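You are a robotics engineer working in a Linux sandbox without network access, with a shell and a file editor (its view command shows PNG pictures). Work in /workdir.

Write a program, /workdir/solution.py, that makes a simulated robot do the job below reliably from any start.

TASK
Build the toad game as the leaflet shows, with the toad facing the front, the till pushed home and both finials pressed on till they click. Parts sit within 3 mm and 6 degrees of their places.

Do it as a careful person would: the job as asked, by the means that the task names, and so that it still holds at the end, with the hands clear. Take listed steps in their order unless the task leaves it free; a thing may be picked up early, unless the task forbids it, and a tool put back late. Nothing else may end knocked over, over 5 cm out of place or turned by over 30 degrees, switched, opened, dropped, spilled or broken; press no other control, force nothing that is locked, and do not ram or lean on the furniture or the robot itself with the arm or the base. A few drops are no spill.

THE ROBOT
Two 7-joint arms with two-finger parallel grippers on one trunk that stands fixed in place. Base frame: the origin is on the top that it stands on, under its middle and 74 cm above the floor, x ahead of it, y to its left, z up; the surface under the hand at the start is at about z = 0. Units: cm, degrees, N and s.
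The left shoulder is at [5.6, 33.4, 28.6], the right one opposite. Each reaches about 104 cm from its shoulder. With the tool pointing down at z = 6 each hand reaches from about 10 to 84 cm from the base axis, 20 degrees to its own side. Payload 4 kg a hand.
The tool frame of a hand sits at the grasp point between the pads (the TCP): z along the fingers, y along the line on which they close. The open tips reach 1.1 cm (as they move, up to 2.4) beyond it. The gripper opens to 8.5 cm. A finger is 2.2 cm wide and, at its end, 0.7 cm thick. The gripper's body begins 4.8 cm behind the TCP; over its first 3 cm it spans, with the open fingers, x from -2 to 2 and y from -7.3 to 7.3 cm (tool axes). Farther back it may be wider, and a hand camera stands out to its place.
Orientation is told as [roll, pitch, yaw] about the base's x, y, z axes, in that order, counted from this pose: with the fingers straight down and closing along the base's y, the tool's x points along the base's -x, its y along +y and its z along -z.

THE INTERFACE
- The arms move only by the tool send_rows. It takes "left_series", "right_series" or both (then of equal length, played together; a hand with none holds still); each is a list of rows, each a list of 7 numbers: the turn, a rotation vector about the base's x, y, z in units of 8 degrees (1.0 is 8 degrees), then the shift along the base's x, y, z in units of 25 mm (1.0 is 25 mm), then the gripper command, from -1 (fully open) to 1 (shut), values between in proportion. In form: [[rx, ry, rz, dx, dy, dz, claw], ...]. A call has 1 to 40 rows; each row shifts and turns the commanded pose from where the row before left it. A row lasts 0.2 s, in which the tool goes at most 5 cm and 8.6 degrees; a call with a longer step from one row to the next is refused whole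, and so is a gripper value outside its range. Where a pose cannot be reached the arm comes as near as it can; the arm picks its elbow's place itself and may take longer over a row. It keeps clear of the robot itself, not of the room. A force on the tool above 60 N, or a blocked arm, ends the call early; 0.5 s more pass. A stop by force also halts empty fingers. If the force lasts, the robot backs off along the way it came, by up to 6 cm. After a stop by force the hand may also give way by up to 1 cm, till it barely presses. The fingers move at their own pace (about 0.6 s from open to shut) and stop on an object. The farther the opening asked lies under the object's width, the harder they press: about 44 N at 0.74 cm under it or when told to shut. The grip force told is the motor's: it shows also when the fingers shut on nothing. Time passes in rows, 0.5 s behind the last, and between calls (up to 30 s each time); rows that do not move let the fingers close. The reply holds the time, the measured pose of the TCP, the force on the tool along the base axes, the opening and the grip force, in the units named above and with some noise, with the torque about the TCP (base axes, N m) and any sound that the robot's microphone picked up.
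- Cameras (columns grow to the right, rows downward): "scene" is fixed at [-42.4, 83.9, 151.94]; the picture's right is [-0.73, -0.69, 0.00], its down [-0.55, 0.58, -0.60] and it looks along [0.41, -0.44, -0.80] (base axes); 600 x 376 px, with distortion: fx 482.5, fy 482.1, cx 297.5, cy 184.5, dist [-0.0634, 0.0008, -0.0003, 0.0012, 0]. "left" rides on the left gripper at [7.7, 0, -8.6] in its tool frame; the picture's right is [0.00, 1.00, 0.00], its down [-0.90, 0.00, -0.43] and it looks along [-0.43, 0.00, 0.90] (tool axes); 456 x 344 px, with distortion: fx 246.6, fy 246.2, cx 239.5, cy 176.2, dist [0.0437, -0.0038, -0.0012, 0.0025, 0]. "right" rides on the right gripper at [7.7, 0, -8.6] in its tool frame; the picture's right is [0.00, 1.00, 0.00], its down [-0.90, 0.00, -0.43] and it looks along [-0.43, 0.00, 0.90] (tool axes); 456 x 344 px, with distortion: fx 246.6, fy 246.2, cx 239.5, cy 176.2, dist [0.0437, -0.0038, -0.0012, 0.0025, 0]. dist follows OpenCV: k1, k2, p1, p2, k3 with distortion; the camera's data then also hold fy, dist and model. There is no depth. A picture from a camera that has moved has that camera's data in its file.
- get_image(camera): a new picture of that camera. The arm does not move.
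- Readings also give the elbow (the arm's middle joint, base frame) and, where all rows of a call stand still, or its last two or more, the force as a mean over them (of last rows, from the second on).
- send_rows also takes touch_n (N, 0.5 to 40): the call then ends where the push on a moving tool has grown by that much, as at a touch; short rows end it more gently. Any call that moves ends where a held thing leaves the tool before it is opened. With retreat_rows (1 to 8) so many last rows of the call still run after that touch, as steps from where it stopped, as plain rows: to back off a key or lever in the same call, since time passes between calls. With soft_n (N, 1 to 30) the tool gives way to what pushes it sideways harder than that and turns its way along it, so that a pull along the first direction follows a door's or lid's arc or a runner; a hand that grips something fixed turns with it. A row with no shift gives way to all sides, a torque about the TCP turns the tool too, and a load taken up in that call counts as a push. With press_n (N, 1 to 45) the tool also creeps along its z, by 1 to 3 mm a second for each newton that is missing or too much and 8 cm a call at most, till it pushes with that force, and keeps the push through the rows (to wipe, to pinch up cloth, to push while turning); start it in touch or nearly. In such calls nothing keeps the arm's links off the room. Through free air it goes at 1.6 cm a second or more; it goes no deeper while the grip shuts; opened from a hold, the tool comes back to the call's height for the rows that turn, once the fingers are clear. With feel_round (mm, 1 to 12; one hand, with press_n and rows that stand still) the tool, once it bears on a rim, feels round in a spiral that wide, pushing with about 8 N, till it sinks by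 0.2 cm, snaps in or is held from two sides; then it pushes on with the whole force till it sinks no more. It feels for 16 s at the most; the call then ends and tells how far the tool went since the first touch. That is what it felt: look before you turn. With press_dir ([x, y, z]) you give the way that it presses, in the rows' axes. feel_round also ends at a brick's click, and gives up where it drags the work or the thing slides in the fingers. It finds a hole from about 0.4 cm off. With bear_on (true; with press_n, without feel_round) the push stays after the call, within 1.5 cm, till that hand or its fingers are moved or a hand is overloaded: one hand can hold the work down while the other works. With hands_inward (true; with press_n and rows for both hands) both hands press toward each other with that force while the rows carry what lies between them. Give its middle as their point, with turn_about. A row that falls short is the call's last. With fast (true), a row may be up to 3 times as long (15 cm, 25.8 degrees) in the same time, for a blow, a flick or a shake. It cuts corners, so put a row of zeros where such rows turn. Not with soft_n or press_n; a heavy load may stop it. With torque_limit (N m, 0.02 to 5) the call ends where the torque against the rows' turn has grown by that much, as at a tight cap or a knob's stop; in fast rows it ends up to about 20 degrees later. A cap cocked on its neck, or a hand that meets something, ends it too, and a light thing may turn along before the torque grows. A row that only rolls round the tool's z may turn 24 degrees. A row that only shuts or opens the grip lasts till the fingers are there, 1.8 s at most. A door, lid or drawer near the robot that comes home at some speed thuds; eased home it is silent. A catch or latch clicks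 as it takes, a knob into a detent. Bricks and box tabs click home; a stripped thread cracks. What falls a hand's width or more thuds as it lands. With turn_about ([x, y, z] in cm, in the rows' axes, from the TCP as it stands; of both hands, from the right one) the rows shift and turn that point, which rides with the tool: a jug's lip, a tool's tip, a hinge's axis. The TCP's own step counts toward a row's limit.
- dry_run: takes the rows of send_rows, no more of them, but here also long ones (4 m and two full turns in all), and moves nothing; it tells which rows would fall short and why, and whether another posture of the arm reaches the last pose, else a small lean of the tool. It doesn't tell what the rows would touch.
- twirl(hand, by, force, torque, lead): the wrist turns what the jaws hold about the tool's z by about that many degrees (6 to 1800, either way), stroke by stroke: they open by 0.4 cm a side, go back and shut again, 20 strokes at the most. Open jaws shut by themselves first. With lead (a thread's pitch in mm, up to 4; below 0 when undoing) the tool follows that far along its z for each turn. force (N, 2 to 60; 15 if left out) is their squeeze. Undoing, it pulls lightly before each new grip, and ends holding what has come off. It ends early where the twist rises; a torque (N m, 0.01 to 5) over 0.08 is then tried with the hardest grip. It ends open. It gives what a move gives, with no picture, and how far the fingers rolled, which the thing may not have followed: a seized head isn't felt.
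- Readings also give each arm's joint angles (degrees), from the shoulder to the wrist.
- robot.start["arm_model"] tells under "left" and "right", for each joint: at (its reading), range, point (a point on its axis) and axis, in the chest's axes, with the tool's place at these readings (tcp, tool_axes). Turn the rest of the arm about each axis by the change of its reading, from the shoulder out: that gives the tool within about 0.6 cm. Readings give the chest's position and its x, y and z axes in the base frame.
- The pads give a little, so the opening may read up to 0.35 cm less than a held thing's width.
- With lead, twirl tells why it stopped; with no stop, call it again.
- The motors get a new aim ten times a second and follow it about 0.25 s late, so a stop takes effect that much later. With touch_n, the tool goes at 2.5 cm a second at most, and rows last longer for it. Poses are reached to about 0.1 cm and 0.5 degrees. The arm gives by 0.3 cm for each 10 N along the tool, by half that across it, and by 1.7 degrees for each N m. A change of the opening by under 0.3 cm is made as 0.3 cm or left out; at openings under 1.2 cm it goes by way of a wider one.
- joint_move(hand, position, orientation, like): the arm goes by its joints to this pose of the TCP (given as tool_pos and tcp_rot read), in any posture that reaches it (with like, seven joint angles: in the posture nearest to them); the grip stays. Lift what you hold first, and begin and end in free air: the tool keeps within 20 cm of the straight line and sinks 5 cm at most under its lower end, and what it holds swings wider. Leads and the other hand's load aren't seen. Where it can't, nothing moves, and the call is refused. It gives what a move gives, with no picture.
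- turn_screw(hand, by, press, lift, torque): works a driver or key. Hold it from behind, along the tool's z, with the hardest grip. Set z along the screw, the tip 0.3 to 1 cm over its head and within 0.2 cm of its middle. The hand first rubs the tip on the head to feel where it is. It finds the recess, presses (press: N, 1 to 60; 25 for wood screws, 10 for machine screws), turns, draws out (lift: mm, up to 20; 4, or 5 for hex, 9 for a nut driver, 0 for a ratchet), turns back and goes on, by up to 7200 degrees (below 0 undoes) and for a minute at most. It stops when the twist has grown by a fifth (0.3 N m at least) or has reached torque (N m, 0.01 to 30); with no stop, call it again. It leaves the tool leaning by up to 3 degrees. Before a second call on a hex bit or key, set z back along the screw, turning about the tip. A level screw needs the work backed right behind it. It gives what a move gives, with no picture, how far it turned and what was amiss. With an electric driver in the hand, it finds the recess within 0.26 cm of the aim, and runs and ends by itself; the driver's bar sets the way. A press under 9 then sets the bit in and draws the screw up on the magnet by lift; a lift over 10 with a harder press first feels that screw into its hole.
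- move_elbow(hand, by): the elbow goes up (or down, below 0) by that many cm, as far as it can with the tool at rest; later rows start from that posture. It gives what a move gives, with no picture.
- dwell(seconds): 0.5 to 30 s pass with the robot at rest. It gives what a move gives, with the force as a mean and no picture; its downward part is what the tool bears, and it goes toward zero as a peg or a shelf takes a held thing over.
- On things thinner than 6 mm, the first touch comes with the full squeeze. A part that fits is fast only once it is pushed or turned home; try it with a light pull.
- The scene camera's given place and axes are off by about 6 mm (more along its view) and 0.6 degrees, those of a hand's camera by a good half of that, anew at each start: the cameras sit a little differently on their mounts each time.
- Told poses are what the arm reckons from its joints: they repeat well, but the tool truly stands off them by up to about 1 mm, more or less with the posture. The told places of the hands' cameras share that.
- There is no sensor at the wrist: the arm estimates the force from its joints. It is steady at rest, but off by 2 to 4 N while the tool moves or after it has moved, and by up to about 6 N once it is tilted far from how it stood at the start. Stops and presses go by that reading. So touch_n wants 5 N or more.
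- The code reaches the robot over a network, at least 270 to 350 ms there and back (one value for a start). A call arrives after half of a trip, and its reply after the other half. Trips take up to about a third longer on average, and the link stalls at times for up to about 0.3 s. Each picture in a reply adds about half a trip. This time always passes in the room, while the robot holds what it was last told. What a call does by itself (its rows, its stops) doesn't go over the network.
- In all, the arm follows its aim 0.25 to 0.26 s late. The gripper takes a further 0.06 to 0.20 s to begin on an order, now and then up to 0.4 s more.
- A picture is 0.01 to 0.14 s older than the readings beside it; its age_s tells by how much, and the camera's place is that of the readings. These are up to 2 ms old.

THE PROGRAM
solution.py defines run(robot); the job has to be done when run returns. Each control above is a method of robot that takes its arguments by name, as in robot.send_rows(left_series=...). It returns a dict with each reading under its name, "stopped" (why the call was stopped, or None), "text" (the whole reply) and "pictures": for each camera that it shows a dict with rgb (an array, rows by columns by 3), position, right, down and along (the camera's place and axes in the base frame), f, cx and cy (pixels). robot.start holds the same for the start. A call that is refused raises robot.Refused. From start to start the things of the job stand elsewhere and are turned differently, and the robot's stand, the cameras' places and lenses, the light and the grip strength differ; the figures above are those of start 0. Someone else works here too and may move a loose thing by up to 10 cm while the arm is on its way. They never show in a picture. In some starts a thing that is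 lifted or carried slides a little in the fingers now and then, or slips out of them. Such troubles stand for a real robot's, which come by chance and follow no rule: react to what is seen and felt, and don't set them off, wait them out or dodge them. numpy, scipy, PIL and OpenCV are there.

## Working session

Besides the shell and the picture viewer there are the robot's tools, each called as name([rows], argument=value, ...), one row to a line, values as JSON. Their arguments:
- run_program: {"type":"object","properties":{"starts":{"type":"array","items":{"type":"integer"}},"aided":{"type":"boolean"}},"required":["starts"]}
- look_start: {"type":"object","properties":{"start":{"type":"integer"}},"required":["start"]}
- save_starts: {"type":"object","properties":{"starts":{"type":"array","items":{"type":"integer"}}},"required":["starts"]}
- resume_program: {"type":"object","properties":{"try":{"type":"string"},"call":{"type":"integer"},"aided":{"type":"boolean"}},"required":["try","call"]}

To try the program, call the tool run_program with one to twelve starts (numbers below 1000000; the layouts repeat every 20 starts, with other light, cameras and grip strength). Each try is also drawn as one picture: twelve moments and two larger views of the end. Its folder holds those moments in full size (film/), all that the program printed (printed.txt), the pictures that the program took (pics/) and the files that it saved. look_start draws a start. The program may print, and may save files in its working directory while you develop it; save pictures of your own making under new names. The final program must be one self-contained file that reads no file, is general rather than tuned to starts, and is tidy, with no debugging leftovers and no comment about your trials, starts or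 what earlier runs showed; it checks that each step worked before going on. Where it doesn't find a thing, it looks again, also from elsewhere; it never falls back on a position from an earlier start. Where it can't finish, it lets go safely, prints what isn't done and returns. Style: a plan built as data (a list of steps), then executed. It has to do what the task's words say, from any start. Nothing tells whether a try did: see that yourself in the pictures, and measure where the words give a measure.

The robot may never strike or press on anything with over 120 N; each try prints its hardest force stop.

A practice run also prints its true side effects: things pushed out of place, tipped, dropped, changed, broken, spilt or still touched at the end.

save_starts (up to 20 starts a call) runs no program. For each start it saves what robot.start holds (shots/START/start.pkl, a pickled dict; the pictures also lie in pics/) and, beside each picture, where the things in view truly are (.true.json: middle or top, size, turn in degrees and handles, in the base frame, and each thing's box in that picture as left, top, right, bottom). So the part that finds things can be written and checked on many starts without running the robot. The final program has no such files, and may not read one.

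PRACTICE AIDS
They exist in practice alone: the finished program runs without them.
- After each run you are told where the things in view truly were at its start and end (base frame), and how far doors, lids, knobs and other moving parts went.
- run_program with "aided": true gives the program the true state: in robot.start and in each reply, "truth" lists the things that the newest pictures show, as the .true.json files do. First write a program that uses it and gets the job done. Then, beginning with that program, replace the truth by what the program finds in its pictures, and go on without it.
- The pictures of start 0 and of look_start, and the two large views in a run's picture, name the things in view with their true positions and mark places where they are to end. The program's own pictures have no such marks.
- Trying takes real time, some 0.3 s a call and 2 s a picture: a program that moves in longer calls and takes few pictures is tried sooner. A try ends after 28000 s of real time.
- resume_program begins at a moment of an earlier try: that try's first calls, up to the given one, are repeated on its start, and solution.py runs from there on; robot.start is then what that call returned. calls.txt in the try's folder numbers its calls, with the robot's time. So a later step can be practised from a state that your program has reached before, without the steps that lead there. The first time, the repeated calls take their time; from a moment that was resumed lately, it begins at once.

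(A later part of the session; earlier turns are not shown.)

```bash
cd /workdir && cat src/n_job.py
```

```text
# ---------------------------------------------------------------------------
# The job
# ---------------------------------------------------------------------------

AIRSPACE = Shape(1.5, green=[box((-11, 11), (-9, 9), (0, 16.5))])


def overhead(point, height, yaw):
    return shift(np.clip(point[0], 22, 52), point[1], height) @ turn(Z, yaw) @ DOWN


class Askew(Setback):
    """A part lies so in the fingers that it has to be set down and taken anew."""


class Workshop:
    """The two arms and what they know of the table: moving about and looking."""

    def __init__(self, robot):
        self.robot, self.scene, self.surveyed = robot, Scene(), False
        self.arms = self.right, self.left = Arm(robot, "right"), Arm(robot, "left")
        self.right.other, self.left.other = self.left, self.right

    def crossing_height(self, arm, path):
        """The least height at which the hand and its part pass well over everything along a path."""
        if len(self.scene.furnishing) < len(FURNISHING):
            return CLEAR_HEIGHT - 8
        obstacles = self.scene.bodies(arm.part) + [Body(AIRSPACE, self.scene.cabinet)]
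        load = hands([SAME], max(arm.gap, arm.opening))
        load += [Body(arm.part.shape, inv(arm.grip.tool))] if arm.part else []
        for height in range(8, CLEAR_HEIGHT, 2):
            tools = [raised(tool, height) for tool in path[::2] + path[-1:]]
            movers = [Body(shape, tool @ place) for tool in tools for shape, place in load]
            if min(lowest(*body) for body in movers) > 3 and clearance(movers, obstacles, 2.1) > 2:
                return height
        return CLEAR_HEIGHT

    def transit(self, arm, goal):
        """Takes a hand straight up, across and straight down to a pose."""
        path, posture = arm.swing(goal)
        height = self.crossing_height(arm, path)
        path = [raised(pose, height) for pose in path]
        easy = not arm.twisted()
        if easy:
            rise = between(arm.sent, path[0], 3.5) + path[:1] if path[0][2, 3] > arm.sent[2, 3] + 0.3 else []
            easy = arm.play(rise + path[1:]) and not arm.cramped(posture)
            if arm.stopped:
                raise Setback(f"the {arm.side} arm met something")
        if not easy:
            self.unwind(arm, goal, posture)
            arm.go(raised(goal, height))
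        if not arm.at(goal):
            arm.go(goal)

    def unwind(self, arm, goal, posture):
        """Takes an arm by its joints to an easy posture over a goal; failing that, by way of one nearer its side."""
        if arm.tool[2, 3] < CLEAR_HEIGHT - 2:
            arm.glide(raised(arm.sent, CLEAR_HEIGHT))
        over = raised(goal, CLEAR_HEIGHT)
        for share, rise in (0, 0), (0.3, 0), (0.6, 3), (1, 6):
            pose = shift(share * ((40, 20 * arm.outward, over[2, 3]) - over[:3, 3]) + rise * Z) @ over
            if postures := arm.chain.postures(pose):
                with suppress(self.robot.Refused):
                    arm.rearrange(pose, min(postures, key=lambda angles: abs(angles[6] - posture[6])))
                    break
        if not arm.at(over):
            arm.glide(over)

    def park(self, arm):
        """Takes an arm out to its side, with its elbow too."""
        if not arm.parked:
            poses = [overhead((33, 50 * arm.outward), 36, yaw) for yaw in range(0, 360, 45)]
            self.transit(arm, min(poses, key=lambda pose: arm.strain(pose) + apart(arm.tool, pose)[1] / 90))
            if arm.outward * arm.elbow[1] < 30:
                easiest = min(poses, key=arm.strain)
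                self.unwind(arm, easiest, arm.chain.postures(easiest)[0])
            arm.parked = True

    def give_turn(self, arm):
        """Clears the table's airspace for one arm."""
        self.park(arm.other)
        arm.parked = False

    def view(self, arm, point, height, yaw):
        arm.opening = arm.opening if arm.part else OPEN
        self.transit(arm, overhead(point, height, yaw))
        return arm.look()

    def views_round(self, arm, point, height, yaws, off=5):
        return [self.view(arm, point - off * turn(Z, yaw)[:3, 0], height, yaw) for yaw in yaws]

    def looker(self, point):
        """The arm that is to look at a place: one whose camera isn't blocked by a part, and that is near."""
        arm = min(self.arms, key=lambda arm: (
            bool(arm.part), arm.outward * point[1] < -15, arm.parked, -arm.outward * point[1]))
        self.give_turn(arm)
        return arm

    def survey(self):
        """Finds the furnishing, calibrates each hand's camera on the cabinet and finds the parts."""
        overviews = {arm: self.view(arm, (34, y), 42, 0) for arm, y in ((self.right, -22), (self.left, 28))}
        views = list(overviews.values())
        if not self.scene.find_furnishing(FURNISHING["cabinet"], views):
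            self.find_cabinet()
        for arm, tray in (self.left, "rack"), (self.right, "board"):
            self.give_turn(arm)
            self.calibrate(arm, overviews[arm])
            self.scene.find_trays(views)
            self.scene.find_furnishing(FURNISHING["leaflet"], views)
            if tray in self.scene.furnishing:
                self.explore(self.scene.furnishing[tray].middle, [overviews[arm]])
        self.search(thorough=False)
        self.surveyed = True

    def calibrate(self, arm, overview):
        cabinet = self.scene.furnishing["cabinet"]
        for _ in range(3):
            views = [overview, *self.views_round(arm, cabinet.middle, 26, (-90, 180), off=-2)]
            arm.reconcile(views)
            if calibrate(arm.camera, views, cabinet):
                return
            self.find_cabinet()
            self.give_turn(arm)
            overview = self.view(arm, cabinet.middle, 38, 0)
        raise Setback("the cabinet can't be measured")

    def find_cabinet(self):
        """Looks for the cabinet from higher up, from more and more places."""
        known, views = self.scene.furnishing.get("cabinet"), []
        for point in [known.middle if known else (32, 5), (32, 5), (32, -12), (32, 24)]:
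            arm = self.looker(point)
            views += [self.view(arm, point, 38, yaw) for yaw in (-90, 180)]
            if self.scene.find_furnishing(FURNISHING["cabinet"], views):
                self.scene.refine(self.scene.furnishing["cabinet"], views)
                return
        raise Setback("the cabinet can't be found")

    def explore(self, point, earlier=(), thorough=False):
        """Looks at a place from several sides, forgets the parts that are gone from there and adds those not known."""
        arm, scene, views = self.looker(point), self.scene, []
        yaws = (180, 90, -90, 0) if arm is self.left else (180, -30, -90, 90)
        for yaw in yaws[:4 if thorough else 2]:
            with suppress(Setback):
                views += self.views_round(arm, point, 25 + scene.ground(point) / 2, [yaw], 6 * thorough)
        if not views:
            return
        if thorough:    # what has fallen may lie close to the cabinet
            self.track_cabinet(*views, glimpse=True)
        held = [arm.part for arm in self.arms]
        scene.loose = [part for part in scene.loose if part in held or not (part.lost or scene.gone(part, views))]
        known = len(scene.loose)
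        views += earlier
        for name in *TRAYS, "leaflet":
            scene.revise(FURNISHING[name], views)
        scene.find_parts(views, point, thorough)
        for part in scene.loose[known:]:
            scene.refine(part, views)

    def search(self, places=(), thorough=True):
        """Looks for the parts whose whereabouts aren't known: at some likely places first, then all over the table."""
        start = places[0] if places else np.zeros(3)
        grid = [np.array((x, y, 0.0)) for x in (24, 44) for y in range(-44, 45, 22)]
        for point in [*places, *sorted(grid, key=lambda point: length(point - start))]:
            if self.scene.missing():
                self.explore(point, thorough=thorough)

    def track_cabinet(self, *views, glimpse=False):
        """Follows small shifts of the cabinet. A mere glimpse of it is too little to tell that it is gone."""
        cabinet = self.scene.furnishing["cabinet"]
        pose, found = settle(cabinet, views, (0.3, 0.3, 0, 0, 0, 1.5), self.scene.bodies(cabinet), (7, 3, 1.5))
        if found.support > 0.28:
            cabinet.pose = pose
        elif not glimpse:
            cabinet.lost = True
            raise Setback("the cabinet isn't where it was")

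    def track_part(self, arm, view):
        """Measures how a wall or the till lies between the fingers, in which it may have slid or pivoted."""
        part, pads = arm.part, np.array((0, 0, fingertip(arm.grip.width) - 0.8))
        follow = follow_till if part.shape is TILL else follow_wall
        held, support = follow(part.shape, view, inv(arm.grip.tool), pads, [*view.hand, *self.scene.bodies(part)])
        if support < 0.3:
            raise Askew(f"the {part.kind.name} has shifted in the fingers")
        arm.grip, part.pose = arm.grip._replace(tool=inv(held)), view.tool @ held
```

```bash
cd /workdir && cat src/o_build.py
```

```text
MOST_TRIES = 14     # for one step
MOST_TIME = 3600    # seconds for the whole job


class Builder(Workshop):
    """Carries out the steps of a plan."""

    def __init__(self, robot, plan):
        super().__init__(robot)
        self.plan, self.doubted = plan, set()
        self.actions = {
            "set in": self.set_in, "slide down": self.slide_down, "slide in": self.slide_in,
            "check facing": self.check_facing, "press down": partial(self.press, forces=[12]),
            "click on": partial(self.press, forces=[25, 45]), "push home": self.push_home}

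    def planner(self, part, step, cabinet=None):
        return Planner(self.scene, self.arms, part, step, self.scene.cabinet if cabinet is None else cabinet)

    @property
    def holder(self):
        return next((arm for arm in self.arms if arm.part), None)

    def undone(self):
        fitted = self.scene.fitted
        return [step for step in self.plan if step.name not in fitted or not fitted[step.name].fast]

    def build(self):
        """Works through the plan. It is done when a last look shows every part in its seat."""
        tries = Counter()
        while max(tries.values(), default=0) < MOST_TRIES and max(arm.clock for arm in self.arms) < MOST_TIME:
            step = next(iter(self.undone()), None)
            name = step.name if step else "last look"
            try:
                if not self.surveyed:
                    self.survey()
                if any(thing.lost for thing in [*self.scene.loose, self.scene.furnishing["cabinet"]]):
                    self.regain()
                    continue
                if step:
                    self.advance(step)
                else:
                    self.review()
                    if not self.undone():
                        return
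            except (Setback, self.robot.Refused) as setback:
                print(f"{name}: {setback}")
            tries[name] += 1
        raise Setback(f"no progress with the {name}")

    def advance(self, step):
        """Brings a step on by one carry, or makes its part fast once it is in."""
        if step.name in self.scene.fitted:
            self.actions[step.finish](step)
            self.scene.fitted[step.name].fast = True
        elif arm := self.holder or self.fetch(step):
            try:
                self.deliver(arm, step)
            except Askew as setback:
                print(f"{step.name}: {setback}")
                self.set_aside(self.holder)

    def withdraw(self):
        """Lets go of what is still held and takes the hands clear."""
        for _ in range(3):
            with suppress(Setback, self.robot.Refused):
                if self.holder:
                    self.set_aside(self.holder)
        for arm in self.arms * 2:
            with suppress(Setback, self.robot.Refused):
                self.park(arm)

    # Checking the work

    def regain(self):
        """Finds again what has been moved or has fallen. A fall may have hit the game, or ended in a seat."""
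        scene, cabinet = self.scene, self.scene.furnishing["cabinet"]
        if cabinet.lost:
            self.find_cabinet()
        if scene.fitted and any(part.lost and length(part.middle[:2] - cabinet.middle[:2]) < 14 + part.shape.radius
                                and part.middle[2] > DECK for part in scene.loose):
            self.review()
        places = [part.middle for part in scene.loose if part.lost]
        scene.loose = [part for part in scene.loose if not part.lost]
        self.search(places)
        for step, part in itertools.product(self.plan, list(scene.loose)):
            seated = any(within(part.pose @ twin, cabinet.pose @ step.seat, 0.25, 6) for twin in part.kind.twins)
            if seated and part.kind is step.kind and step.name not in {*scene.fitted, *self.doubted}:
                scene.seat_part(step.name, part, step.seat, not step.finish)
                self.doubted.add(step.name)

    def front_views(self):
        cabinet = self.scene.furnishing["cabinet"]
        yaws = heading(cabinet.pose[:3, 1]) + np.array([-45, 45])
        return self.views_round(self.looker(cabinet.middle), cabinet.middle, 28, yaws)

    def check_facing(self, step):
        """A square foot also fits its socket turned. Then the part counts as loose, to be taken out again."""
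        scene, views = self.scene, self.front_views()
        for view in views:
            self.track_cabinet(view)
        fitted = scene.fitted.pop(step.name)
        turned = [Thing(step.kind, fitted.pose @ turn(Z, angle)) for angle in range(0, 360, 90)]
        merits = [scene.refine(part, views) * max(scene.agreement(part, views).score, 1) for part in turned]
        if max(merits) > 1.1 * merits[0]:
            scene.loose.append(turned[np.argmax(merits)])
            raise Setback("it doesn't face the front")
        scene.fitted[step.name] = fitted

    def review(self):
        """Looks the game over from both sides of its front."""
        scene, views = self.scene, self.front_views()
        self.inspect(views)
        offsets = scene.offsets(views)
        for step in filter(lambda step: step.name in offsets, self.plan):
            if step.insert == "slide in":
                scene.fitted[step.name].fast = offsets[step.name][1] > -0.2
            elif step.insert == "set in" and length(offsets[step.name]) > 0.5:
                scene.unseat(step.name)

    def inspect(self, views):
        """Strikes from the fitted parts those that the views don't show in their seats."""
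        for view in views:
            self.track_cabinet(view)
        for name, part in list(self.scene.fitted.items()):
            if self.scene.gone(part, views):
                self.scene.unseat(name)

    # Taking and leaving parts

    def fetch(self, step):
        """Picks up a part for a step and gives the arm that holds it; or prepares for that and gives None."""
        parts = [part for part in self.scene.loose if part.kind is step.kind]
        on_game = [part for part in parts if self.scene.ground(part.middle) == DECK]
        planners = [self.planner(part, step) for part in on_game or parts]
        if not planners:
            return self.search()
        if not planners[0].can_seat():
            return self.make_room(planners[0].part, step)
        ways = (cheapest(planner.carry(planner.part.pose, carries) for planner in planners) for carries in (1, 2, 3))
        carry = next(filter(None, ways), None) or cheapest(planner.salvage() for planner in planners)
        if not carry:
            return self.drag(planners[0])
        with self.scene.attempt(carry.arm, carry.source.pose @ carry.grip.tool):
            self.pick_up(carry)
        return carry.arm

    def pick_up(self, carry):
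        arm, part, grip, opening = carry.arm, carry.part, carry.grip, carry.source.opening
        part.pose = carry.source.pose
        tool = part.pose @ grip.tool
        out, obstacles = way_out(tool), self.scene.bodies()
        back = next((back for back in (8, 10, 12, 15) if room([shift(back * out) @ tool], OPEN, obstacles) > 0.4), 18)
        self.give_turn(arm)
        arm.opening = OPEN
        self.transit(arm, shift(back * out) @ tool)
        self.confirm(part, arm.look())
        tool = part.pose @ grip.tool
        tips = apply(tool, gripper_shapes(round(opening, 1))[0].corners)
        above = min(np.max(apply(part.pose, part.shape.corners) @ out) - np.min(tips @ out) + 0.6, 8)
        arm.set_fingers(opening)
        arm.close_in(shift(above * out) @ tool)
        arm.feel(tool, 0.5, TOUCH + 1)
        if arm.at(tool, 0.25):
            arm.set_fingers(SHUT)
        closed = arm.tool
        if arm.fits(grip):
            arm.glide(shift(2.5 * out) @ arm.sent, 0.7)
            if arm.gap > EMPTY and not arm.fits(grip):
                arm.feel(closed)
        if not arm.fits(grip):
            part.lost = True
            arm.set_fingers(opening)
            arm.move(8 * out)
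            raise Setback(f"the fingers didn't get hold of the {part.kind.name}")
        arm.part, arm.grip = part, grip._replace(tool=grip.tool @ shift(apply(inv(tool), closed[:3, 3]) * (1, 0, 1)))
        arm.move(5 * Z, 1.5)

    def confirm(self, part, view):
        """Measures a part from close by, and makes sure that it and its neighbours haven't been moved."""
        before = part.middle
        for other in self.scene.loose:
            other.lost = length(other.middle - before) < 16 and self.scene.gone(other, [view])
        support = self.scene.refine(part, [view])
        moved = length(part.middle - before) > 0.6
        part.lost |= support < (0.45 if moved else 0.2)
        if moved or any(other.lost for other in self.scene.loose):
            raise Setback("a part isn't where it was seen")
        if part.shape in WALLS and slope(part.pose[:3, 2]) < 10:    # one view from above tells its ends badly
            along = part.pose[:3, 0]
            part.pose = shift((before - part.middle) @ along * along) @ part.pose

    def deliver(self, arm, step):
        """Takes the part in a hand to its seat, or to where it can be taken anew."""
        part = arm.part
        if "red" in part.kind.colours and not arm.grip.rough:
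            self.track_part(arm, arm.look())
        planner = self.planner(part, step)
        target = next(filter(None, (planner.onward(arm, arm.grip, carries) for carries in (1, 2, 3))), None)
        if not target:
            raise Askew(f"the {part.kind.name} can't be brought on as it is held")
        if target.place != "seat":
            return (self.set_down if target.place == "table" else self.hand_over)(arm, target)
        seat = inv(self.scene.cabinet) @ target.pose
        self.give_turn(arm)
        with self.scene.attempt(arm, target.pose @ arm.grip.tool):
            self.actions[step.insert](arm, step, seat)
        self.scene.seat_part(step.name, part, seat, not step.finish)
        self.release(arm, target.opening)
        if step.insert == "slide in":
            arm.move(-2 * self.scene.cabinet[:3, 1], 0.8)
        arm.move(3 * Z, 0.8)
        arm.go(raised(arm.sent, OVER_GAME))
        arm.set_fingers(OPEN)
        self.inspect([arm.look()])

    def release(self, arm, opening):
        arm.part = None
        arm.set_fingers(opening)

    def set_aside(self, arm):
        target = self.planner(arm.part, None).riddance(arm, arm.grip)
        if not target:
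            raise Setback("there is no place to set the part down")
        self.set_down(arm, target)

    def set_down(self, arm, target):
        part, tool = arm.part, target.pose @ arm.grip.tool
        self.give_turn(arm)
        self.transit(arm, shift(0, 0, 2 + part.shape.radius) @ tool)
        arm.feel(shift(0, 0, -0.8) @ tool, 0.5)
        part.lost = True
        self.release(arm, target.opening)
        arm.move(7 * way_out(tool), 1.5)
        self.explore(part.middle)
        self.search([part.middle])

    def hand_over(self, giver, target):
        """Holds a part out, and lets go of it once the other hand has it."""
        def aside(arm, tool):
            return shift(0, 14 * arm.outward, 0) @ tool @ shift(0, 0, -8)

        part, taker = giver.part, giver.other
        self.give_turn(giver)
        self.transit(giver, target.pose @ giver.grip.tool)
        part.pose = part.pose @ target.twin
        taker.opening, taker.parked = OPEN, False
        self.transit(taker, aside(taker, part.pose @ target.grip.tool))
        taker.go(part.pose @ target.grip.tool @ shift(0, 0, -8), 2)
        seen, _ = settle(part, [taker.look()], (0.3, 0.3, 0.3, 3, 3, 3), hands([giver.tool], giver.gap))
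        tool = seen @ target.grip.tool
        taker.set_fingers(target.opening)
        taker.feel(tool, 0.5, TOUCH + 3)
        if taker.at(tool, 0.4):
            taker.set_fingers(SHUT)
        if taker.fits(target.grip):
            self.release(giver, giver.gap + 1.6)
            taker.part, taker.grip = part, target.grip
        idle = giver if taker.part else taker
        idle.set_fingers(max(idle.opening, target.opening))
        clear = aside(idle, idle.sent)
        idle.go(idle.sent @ shift(0, 0, -8), 1.5)
        idle.go(clear)
        self.park(idle)
        if idle is taker:
            raise Askew(f"the {part.kind.name} couldn't be handed over")

    # Bringing parts into their seats

    def aim(self, arm, seat, offset):
        """The tool's pose that puts the part in its seat, but for an offset in the cabinet's frame."""
        return self.scene.cabinet @ shift(offset) @ seat @ arm.grip.tool

    def sight(self, arm, follow=True, glimpse=False):
        view = arm.look()
        self.track_cabinet(view, glimpse=glimpse)
        if not arm.fits(arm.grip):
            raise Askew(f"the {arm.part.kind.name} has shifted in the fingers")
        if follow and "red" in arm.part.kind.colours:
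            self.track_part(arm, view)

    def short_by(self, arm, seat, back=Z):
        """How far each corner of the part in the hand still is from its seat, along a direction of the cabinet."""
        part = inv(self.scene.cabinet) @ arm.tool @ inv(arm.grip.tool)
        return (apply(part, arm.part.shape.corners) - apply(seat, arm.part.shape.corners)) @ back

    def set_in(self, arm, step, seat):
        """Lowers a small part into its socket or onto its pin. A touch on the rim tells how deep it then has to go."""
        gate = step.gates[0][2]
        self.transit(arm, self.aim(arm, seat, max(gate + 2, 18.5 - seat[2, 3]) * Z))
        for side in 1, -1, 1:
            self.sight(arm)
            beside = side * np.array(step.beside)
            arm.go(self.aim(arm, seat, beside + (gate + 1.6) * Z))
            arm.feel(self.aim(arm, seat, beside + (gate - 0.7) * Z))
            slid = self.short_by(arm, seat).mean() - gate
            if -0.4 < slid < 1.4:
                arm.grip = arm.grip._replace(tool=arm.grip.tool @ shift(slid * arm.tool[2, :3]))
                arm.move(GAP * Z)
                self.sight(arm)
                arm.close_in(self.aim(arm, seat, (gate + GAP) * Z))
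                arm.feel(self.aim(arm, seat, -0.4 * Z))
                if self.short_by(arm, seat).mean() > 0.28:
                    arm.press(10, feel_round=2)
                    arm.feel(shift(0, 0, -gate - 1) @ arm.sent)
                if self.short_by(arm, seat).mean() < 0.28:
                    return
            arm.move(2.5 * Z, 1)
        raise Askew(f"the {step.name} won't go in")

    def slide_down(self, arm, step, seat):
        """Threads a wall's ends into their grooves and slides it down to the deck."""
        leaning = seat @ turn(Y, 1 - len(step.gates))       # a side wall's top keeps off the tall groove's bottom
        self.transit(arm, self.aim(arm, leaning, step.gates[0] + 3.5 * Z))
        self.sight(arm)
        for gate in step.gates:
            if not any(self.thread(arm, leaning, gate, width) for width in (0.12, 0.18, 0.18, 0.25)):
                raise Askew(f"the {step.name} won't enter its grooves")
        for _ in range(4):
            arm.feel(self.aim(arm, seat, -0.8 * Z), 0.5, TOUCH + 2)
            left = self.short_by(arm, seat).mean()
            if left < 2.2:
                return
            arm.glide(self.aim(arm, seat, (left + 0.5) * Z), 0.4, touch_n=2 * TOUCH)
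            self.sight(arm)
        raise Askew(f"the {step.name} sticks in its grooves")

    def thread(self, arm, seat, gate, width):
        """Wriggles a wall's foot down into the mouths of its grooves; backs out if it won't enter."""
        arm.feel(self.aim(arm, seat, gate + 1.1 * Z), 0.5)
        self.sight(arm)
        arm.go(self.aim(arm, seat, gate + 0.4 * Z))
        angles, heights = np.linspace(0, 10 * np.pi, 40), np.linspace(0.3, -0.8, 40)
        wriggles = [shift(width * np.sin(angle), width * np.cos(angle), 0) @ turn(Z, 3.5 * width * np.sin(1.4 * angle))
                    for angle in angles]
        arm.play([self.aim(arm, seat @ wriggle, gate + height * Z) for wriggle, height in zip(wriggles, heights)],
                 touch_n=TOUCH + 3)
        arm.feel(self.aim(arm, seat, gate - 1.6 * Z))
        self.sight(arm, follow=gate[2] > 5)     # lower down, the posts hide the wall's end
        depth = gate[2] - self.short_by(arm, seat)
        if depth.min() < 0.8:
            arm.move((depth.max() + 1.1) * Z, 0.7)
        return depth.min() >= 0.8

    def slide_in(self, arm, step, seat):
        """Lines the till up before its opening and slides it nearly home."""
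        for rise in 0, 0, -0.25, 0.25:
            gate = step.gates[0] + rise * Z
            self.transit(arm, self.aim(arm, seat, gate - GAP * Y + 14 * Z))
            self.sight(arm)
            arm.go(self.aim(arm, seat, gate - GAP * Y + 2 * Z))
            self.track_part(arm, arm.look())
            try:
                if self.enter(arm, seat, gate):
                    arm.feel(self.aim(arm, seat, (0, -AJAR, 0.1)), 0.4, TOUCH + 5)
                    self.track_cabinet(arm.look(), glimpse=True)
                    if self.short_by(arm, seat, -Y).mean() < 2.5:
                        return
            finally:
                if arm.part and self.short_by(arm, seat, -Y).mean() >= 2.5:
                    arm.glide(self.aim(arm, seat, gate - GAP * Y), 0.5)
        raise Askew("the till won't go in")

    def enter(self, arm, seat, gate):
        """Leads one corner of the till into the opening, lays it against the side and swings the other in."""
        cocked = seat @ about((5, 6, 0), turn(Z, 4))
        for pose, offset, guarded in ((cocked, (-0.3, -GAP, 0), True), (cocked, (-0.3, 0.45, 0), True),
                                      (cocked, (0.17, 0.45, 0), False), (seat, (0.15, 0.45, 0), True),
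                                      (seat, (0.03, 1.6, 0), True)):
            goal = self.aim(arm, pose, gate + offset)
            arm.feel(goal, 0.25) if guarded else arm.glide(goal, 0.15)
            if not arm.at(goal, 0.3, 1.5):
                return False
        self.sight(arm, glimpse=True)
        return self.short_by(arm, seat, -Y).mean() < -gate[1] - 1

    def bring_fingertips(self, poses, lift):
        """Takes the handier arm's shut fingers to above the easiest of some poses; gives that arm and pose."""
        obstacles = self.scene.bodies()
        arm, pose = min(itertools.product(self.arms, poses), key=lambda pair: (
            pair[0].strain(pair[1]) + 2 * pair[0].parked + apart(pair[0].tool, pair[1])[1] / 90
            - 20 * room([shift(0, 0, 0.3) @ pair[1]], SHUT, obstacles, 0.2)))
        self.give_turn(arm)
        arm.opening = SHUT
        self.transit(arm, shift(0, 0, lift) @ pose)
        return arm, pose

    def press(self, step, forces):
        """Presses a part down at each of its tops. It counts as loose if it then stands too high or too low."""
        part = self.scene.fitted[step.name]
        if any(abs(self.press_top(part, top, forces)) > slack for top, slack in part.kind.tops):
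            self.scene.unseat(step.name)
            self.doubted.add(step.name)
            raise Setback("it doesn't sit at the height of its seat")

    def press_top(self, part, top, forces):
        """Presses with the shut fingers, harder till the part clicks. A touch then tells how high it still stands."""
        tips = shift(apply(part.pose, top) + fingertip(SHUT) * Z)
        arm, pose = self.bring_fingertips([tips @ turn(Z, yaw) @ DOWN for yaw in range(0, 360, 30)], 5)
        pressing = grounded(gripper_shapes(SHUT)[0], pose, [part])
        arm.set_fingers(SHUT)

        def height():
            arm.feel(shift(0, 0, -1) @ pressing)
            return (arm.tool - pressing)[2, 3]

        found = height()
        for force in forces if found > -0.6 else []:
            heard = arm.press(force, 6)
            found = height()
            if "snap" in heard or "click" in heard:
                break
        arm.glide(shift(0, 0, 1.5) @ arm.sent, 1)
        arm.go(raised(arm.sent, OVER_GAME))
        return found

    def push_home(self, step):
        """Pushes on the till's knob with the shut fingers, a little past where it is home."""
        till = self.scene.fitted[step.name].pose
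        inward = till[:3, 1]
        arm, start = self.bring_fingertips([till @ shift(0, -6.3, 0.8 + fingertip(SHUT)) @ turn(Z, yaw) @ DOWN
                                            for yaw in (-90, 90)], 10)
        arm.go(start, 0.5, touch_n=TOUCH + 3)
        arm.glide(shift(2.9 * inward) @ start, 0.25, touch_n=30)
        arm.move(-1.5 * inward, 0.8)
        arm.go(raised(arm.sent, OVER_GAME))

    # Making room

    def drag(self, planner):
        """Slides a wall that can't be gripped where it lies to where it can."""
        drag, planner.part.lost = planner.dragging(), True
        if not drag:
            raise Setback("the part can't be reached")
        arm, start = drag.arm, drag.way[0]
        self.give_turn(arm)
        arm.opening = SPREAD
        self.transit(arm, shift(0, 0, 8) @ start)
        arm.feel(shift(0, 0, -1) @ start, 0.5)
        touch = shift(0, 0, (arm.tool - start)[2, 3])
        planner.part.pose = drag.landing
        arm.play([touch @ tool for tool in [start] * 3 + drag.way], press_n=8)
        arm.move(8 * Z, 1.5)

    def make_room(self, till, step):
        """Pushes the cabinet back a little, if something stands in the till's way."""
        scene = self.scene
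        for distance in np.arange(1, 4.6, 0.5):
            planner = self.planner(till, step, scene.cabinet @ shift(0, distance, 0))
            if clearance([Body(CABINET, planner.cabinet)], planner.around, 1) > 0.3 and planner.can_seat():
                break
        else:
            raise Setback("there is no room at the seat")
        pushers = [(arm, scene.cabinet @ shift(0, -10.1, 4.7 + fingertip(OPEN)) @ turn(Z, yaw) @ DOWN)
                   for arm in self.arms for yaw in (-90, 90)]
        arm, tool = min(pushers, key=lambda pusher: pusher[0].strain(pusher[1]) + pusher[0].parked
                        - 10 * room([shift(-0.8 * scene.cabinet[:3, 1]) @ pusher[1]], OPEN, planner.around))
        inward = scene.cabinet[:3, 1]
        self.give_turn(arm)
        arm.opening = OPEN
        self.transit(arm, shift(10 * Z - 0.8 * inward) @ tool)
        self.track_cabinet(arm.look())
        arm.go(shift(-0.8 * inward) @ tool, 0.5, touch_n=TOUCH + 3)
        arm.glide(shift((distance + 0.2) * inward) @ tool, 0.3, touch_n=25)
        arm.move(-0.8 * inward)
        arm.move(10 * Z)
        scene.furnishing["cabinet"].lost = True


def run(robot):
    builder = Builder(robot, PLAN)
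    try:
        builder.build()
        outcome = "The toad game is built."
    except Exception as trouble:    # whatever it is, the hands still have to let go and get clear
        undone = [step.name for step in builder.undone()] or ["the last look"]
        outcome = f"Giving up: {trouble}. Not done: {', '.join(undone)}."
    builder.withdraw()
    print(outcome)
```

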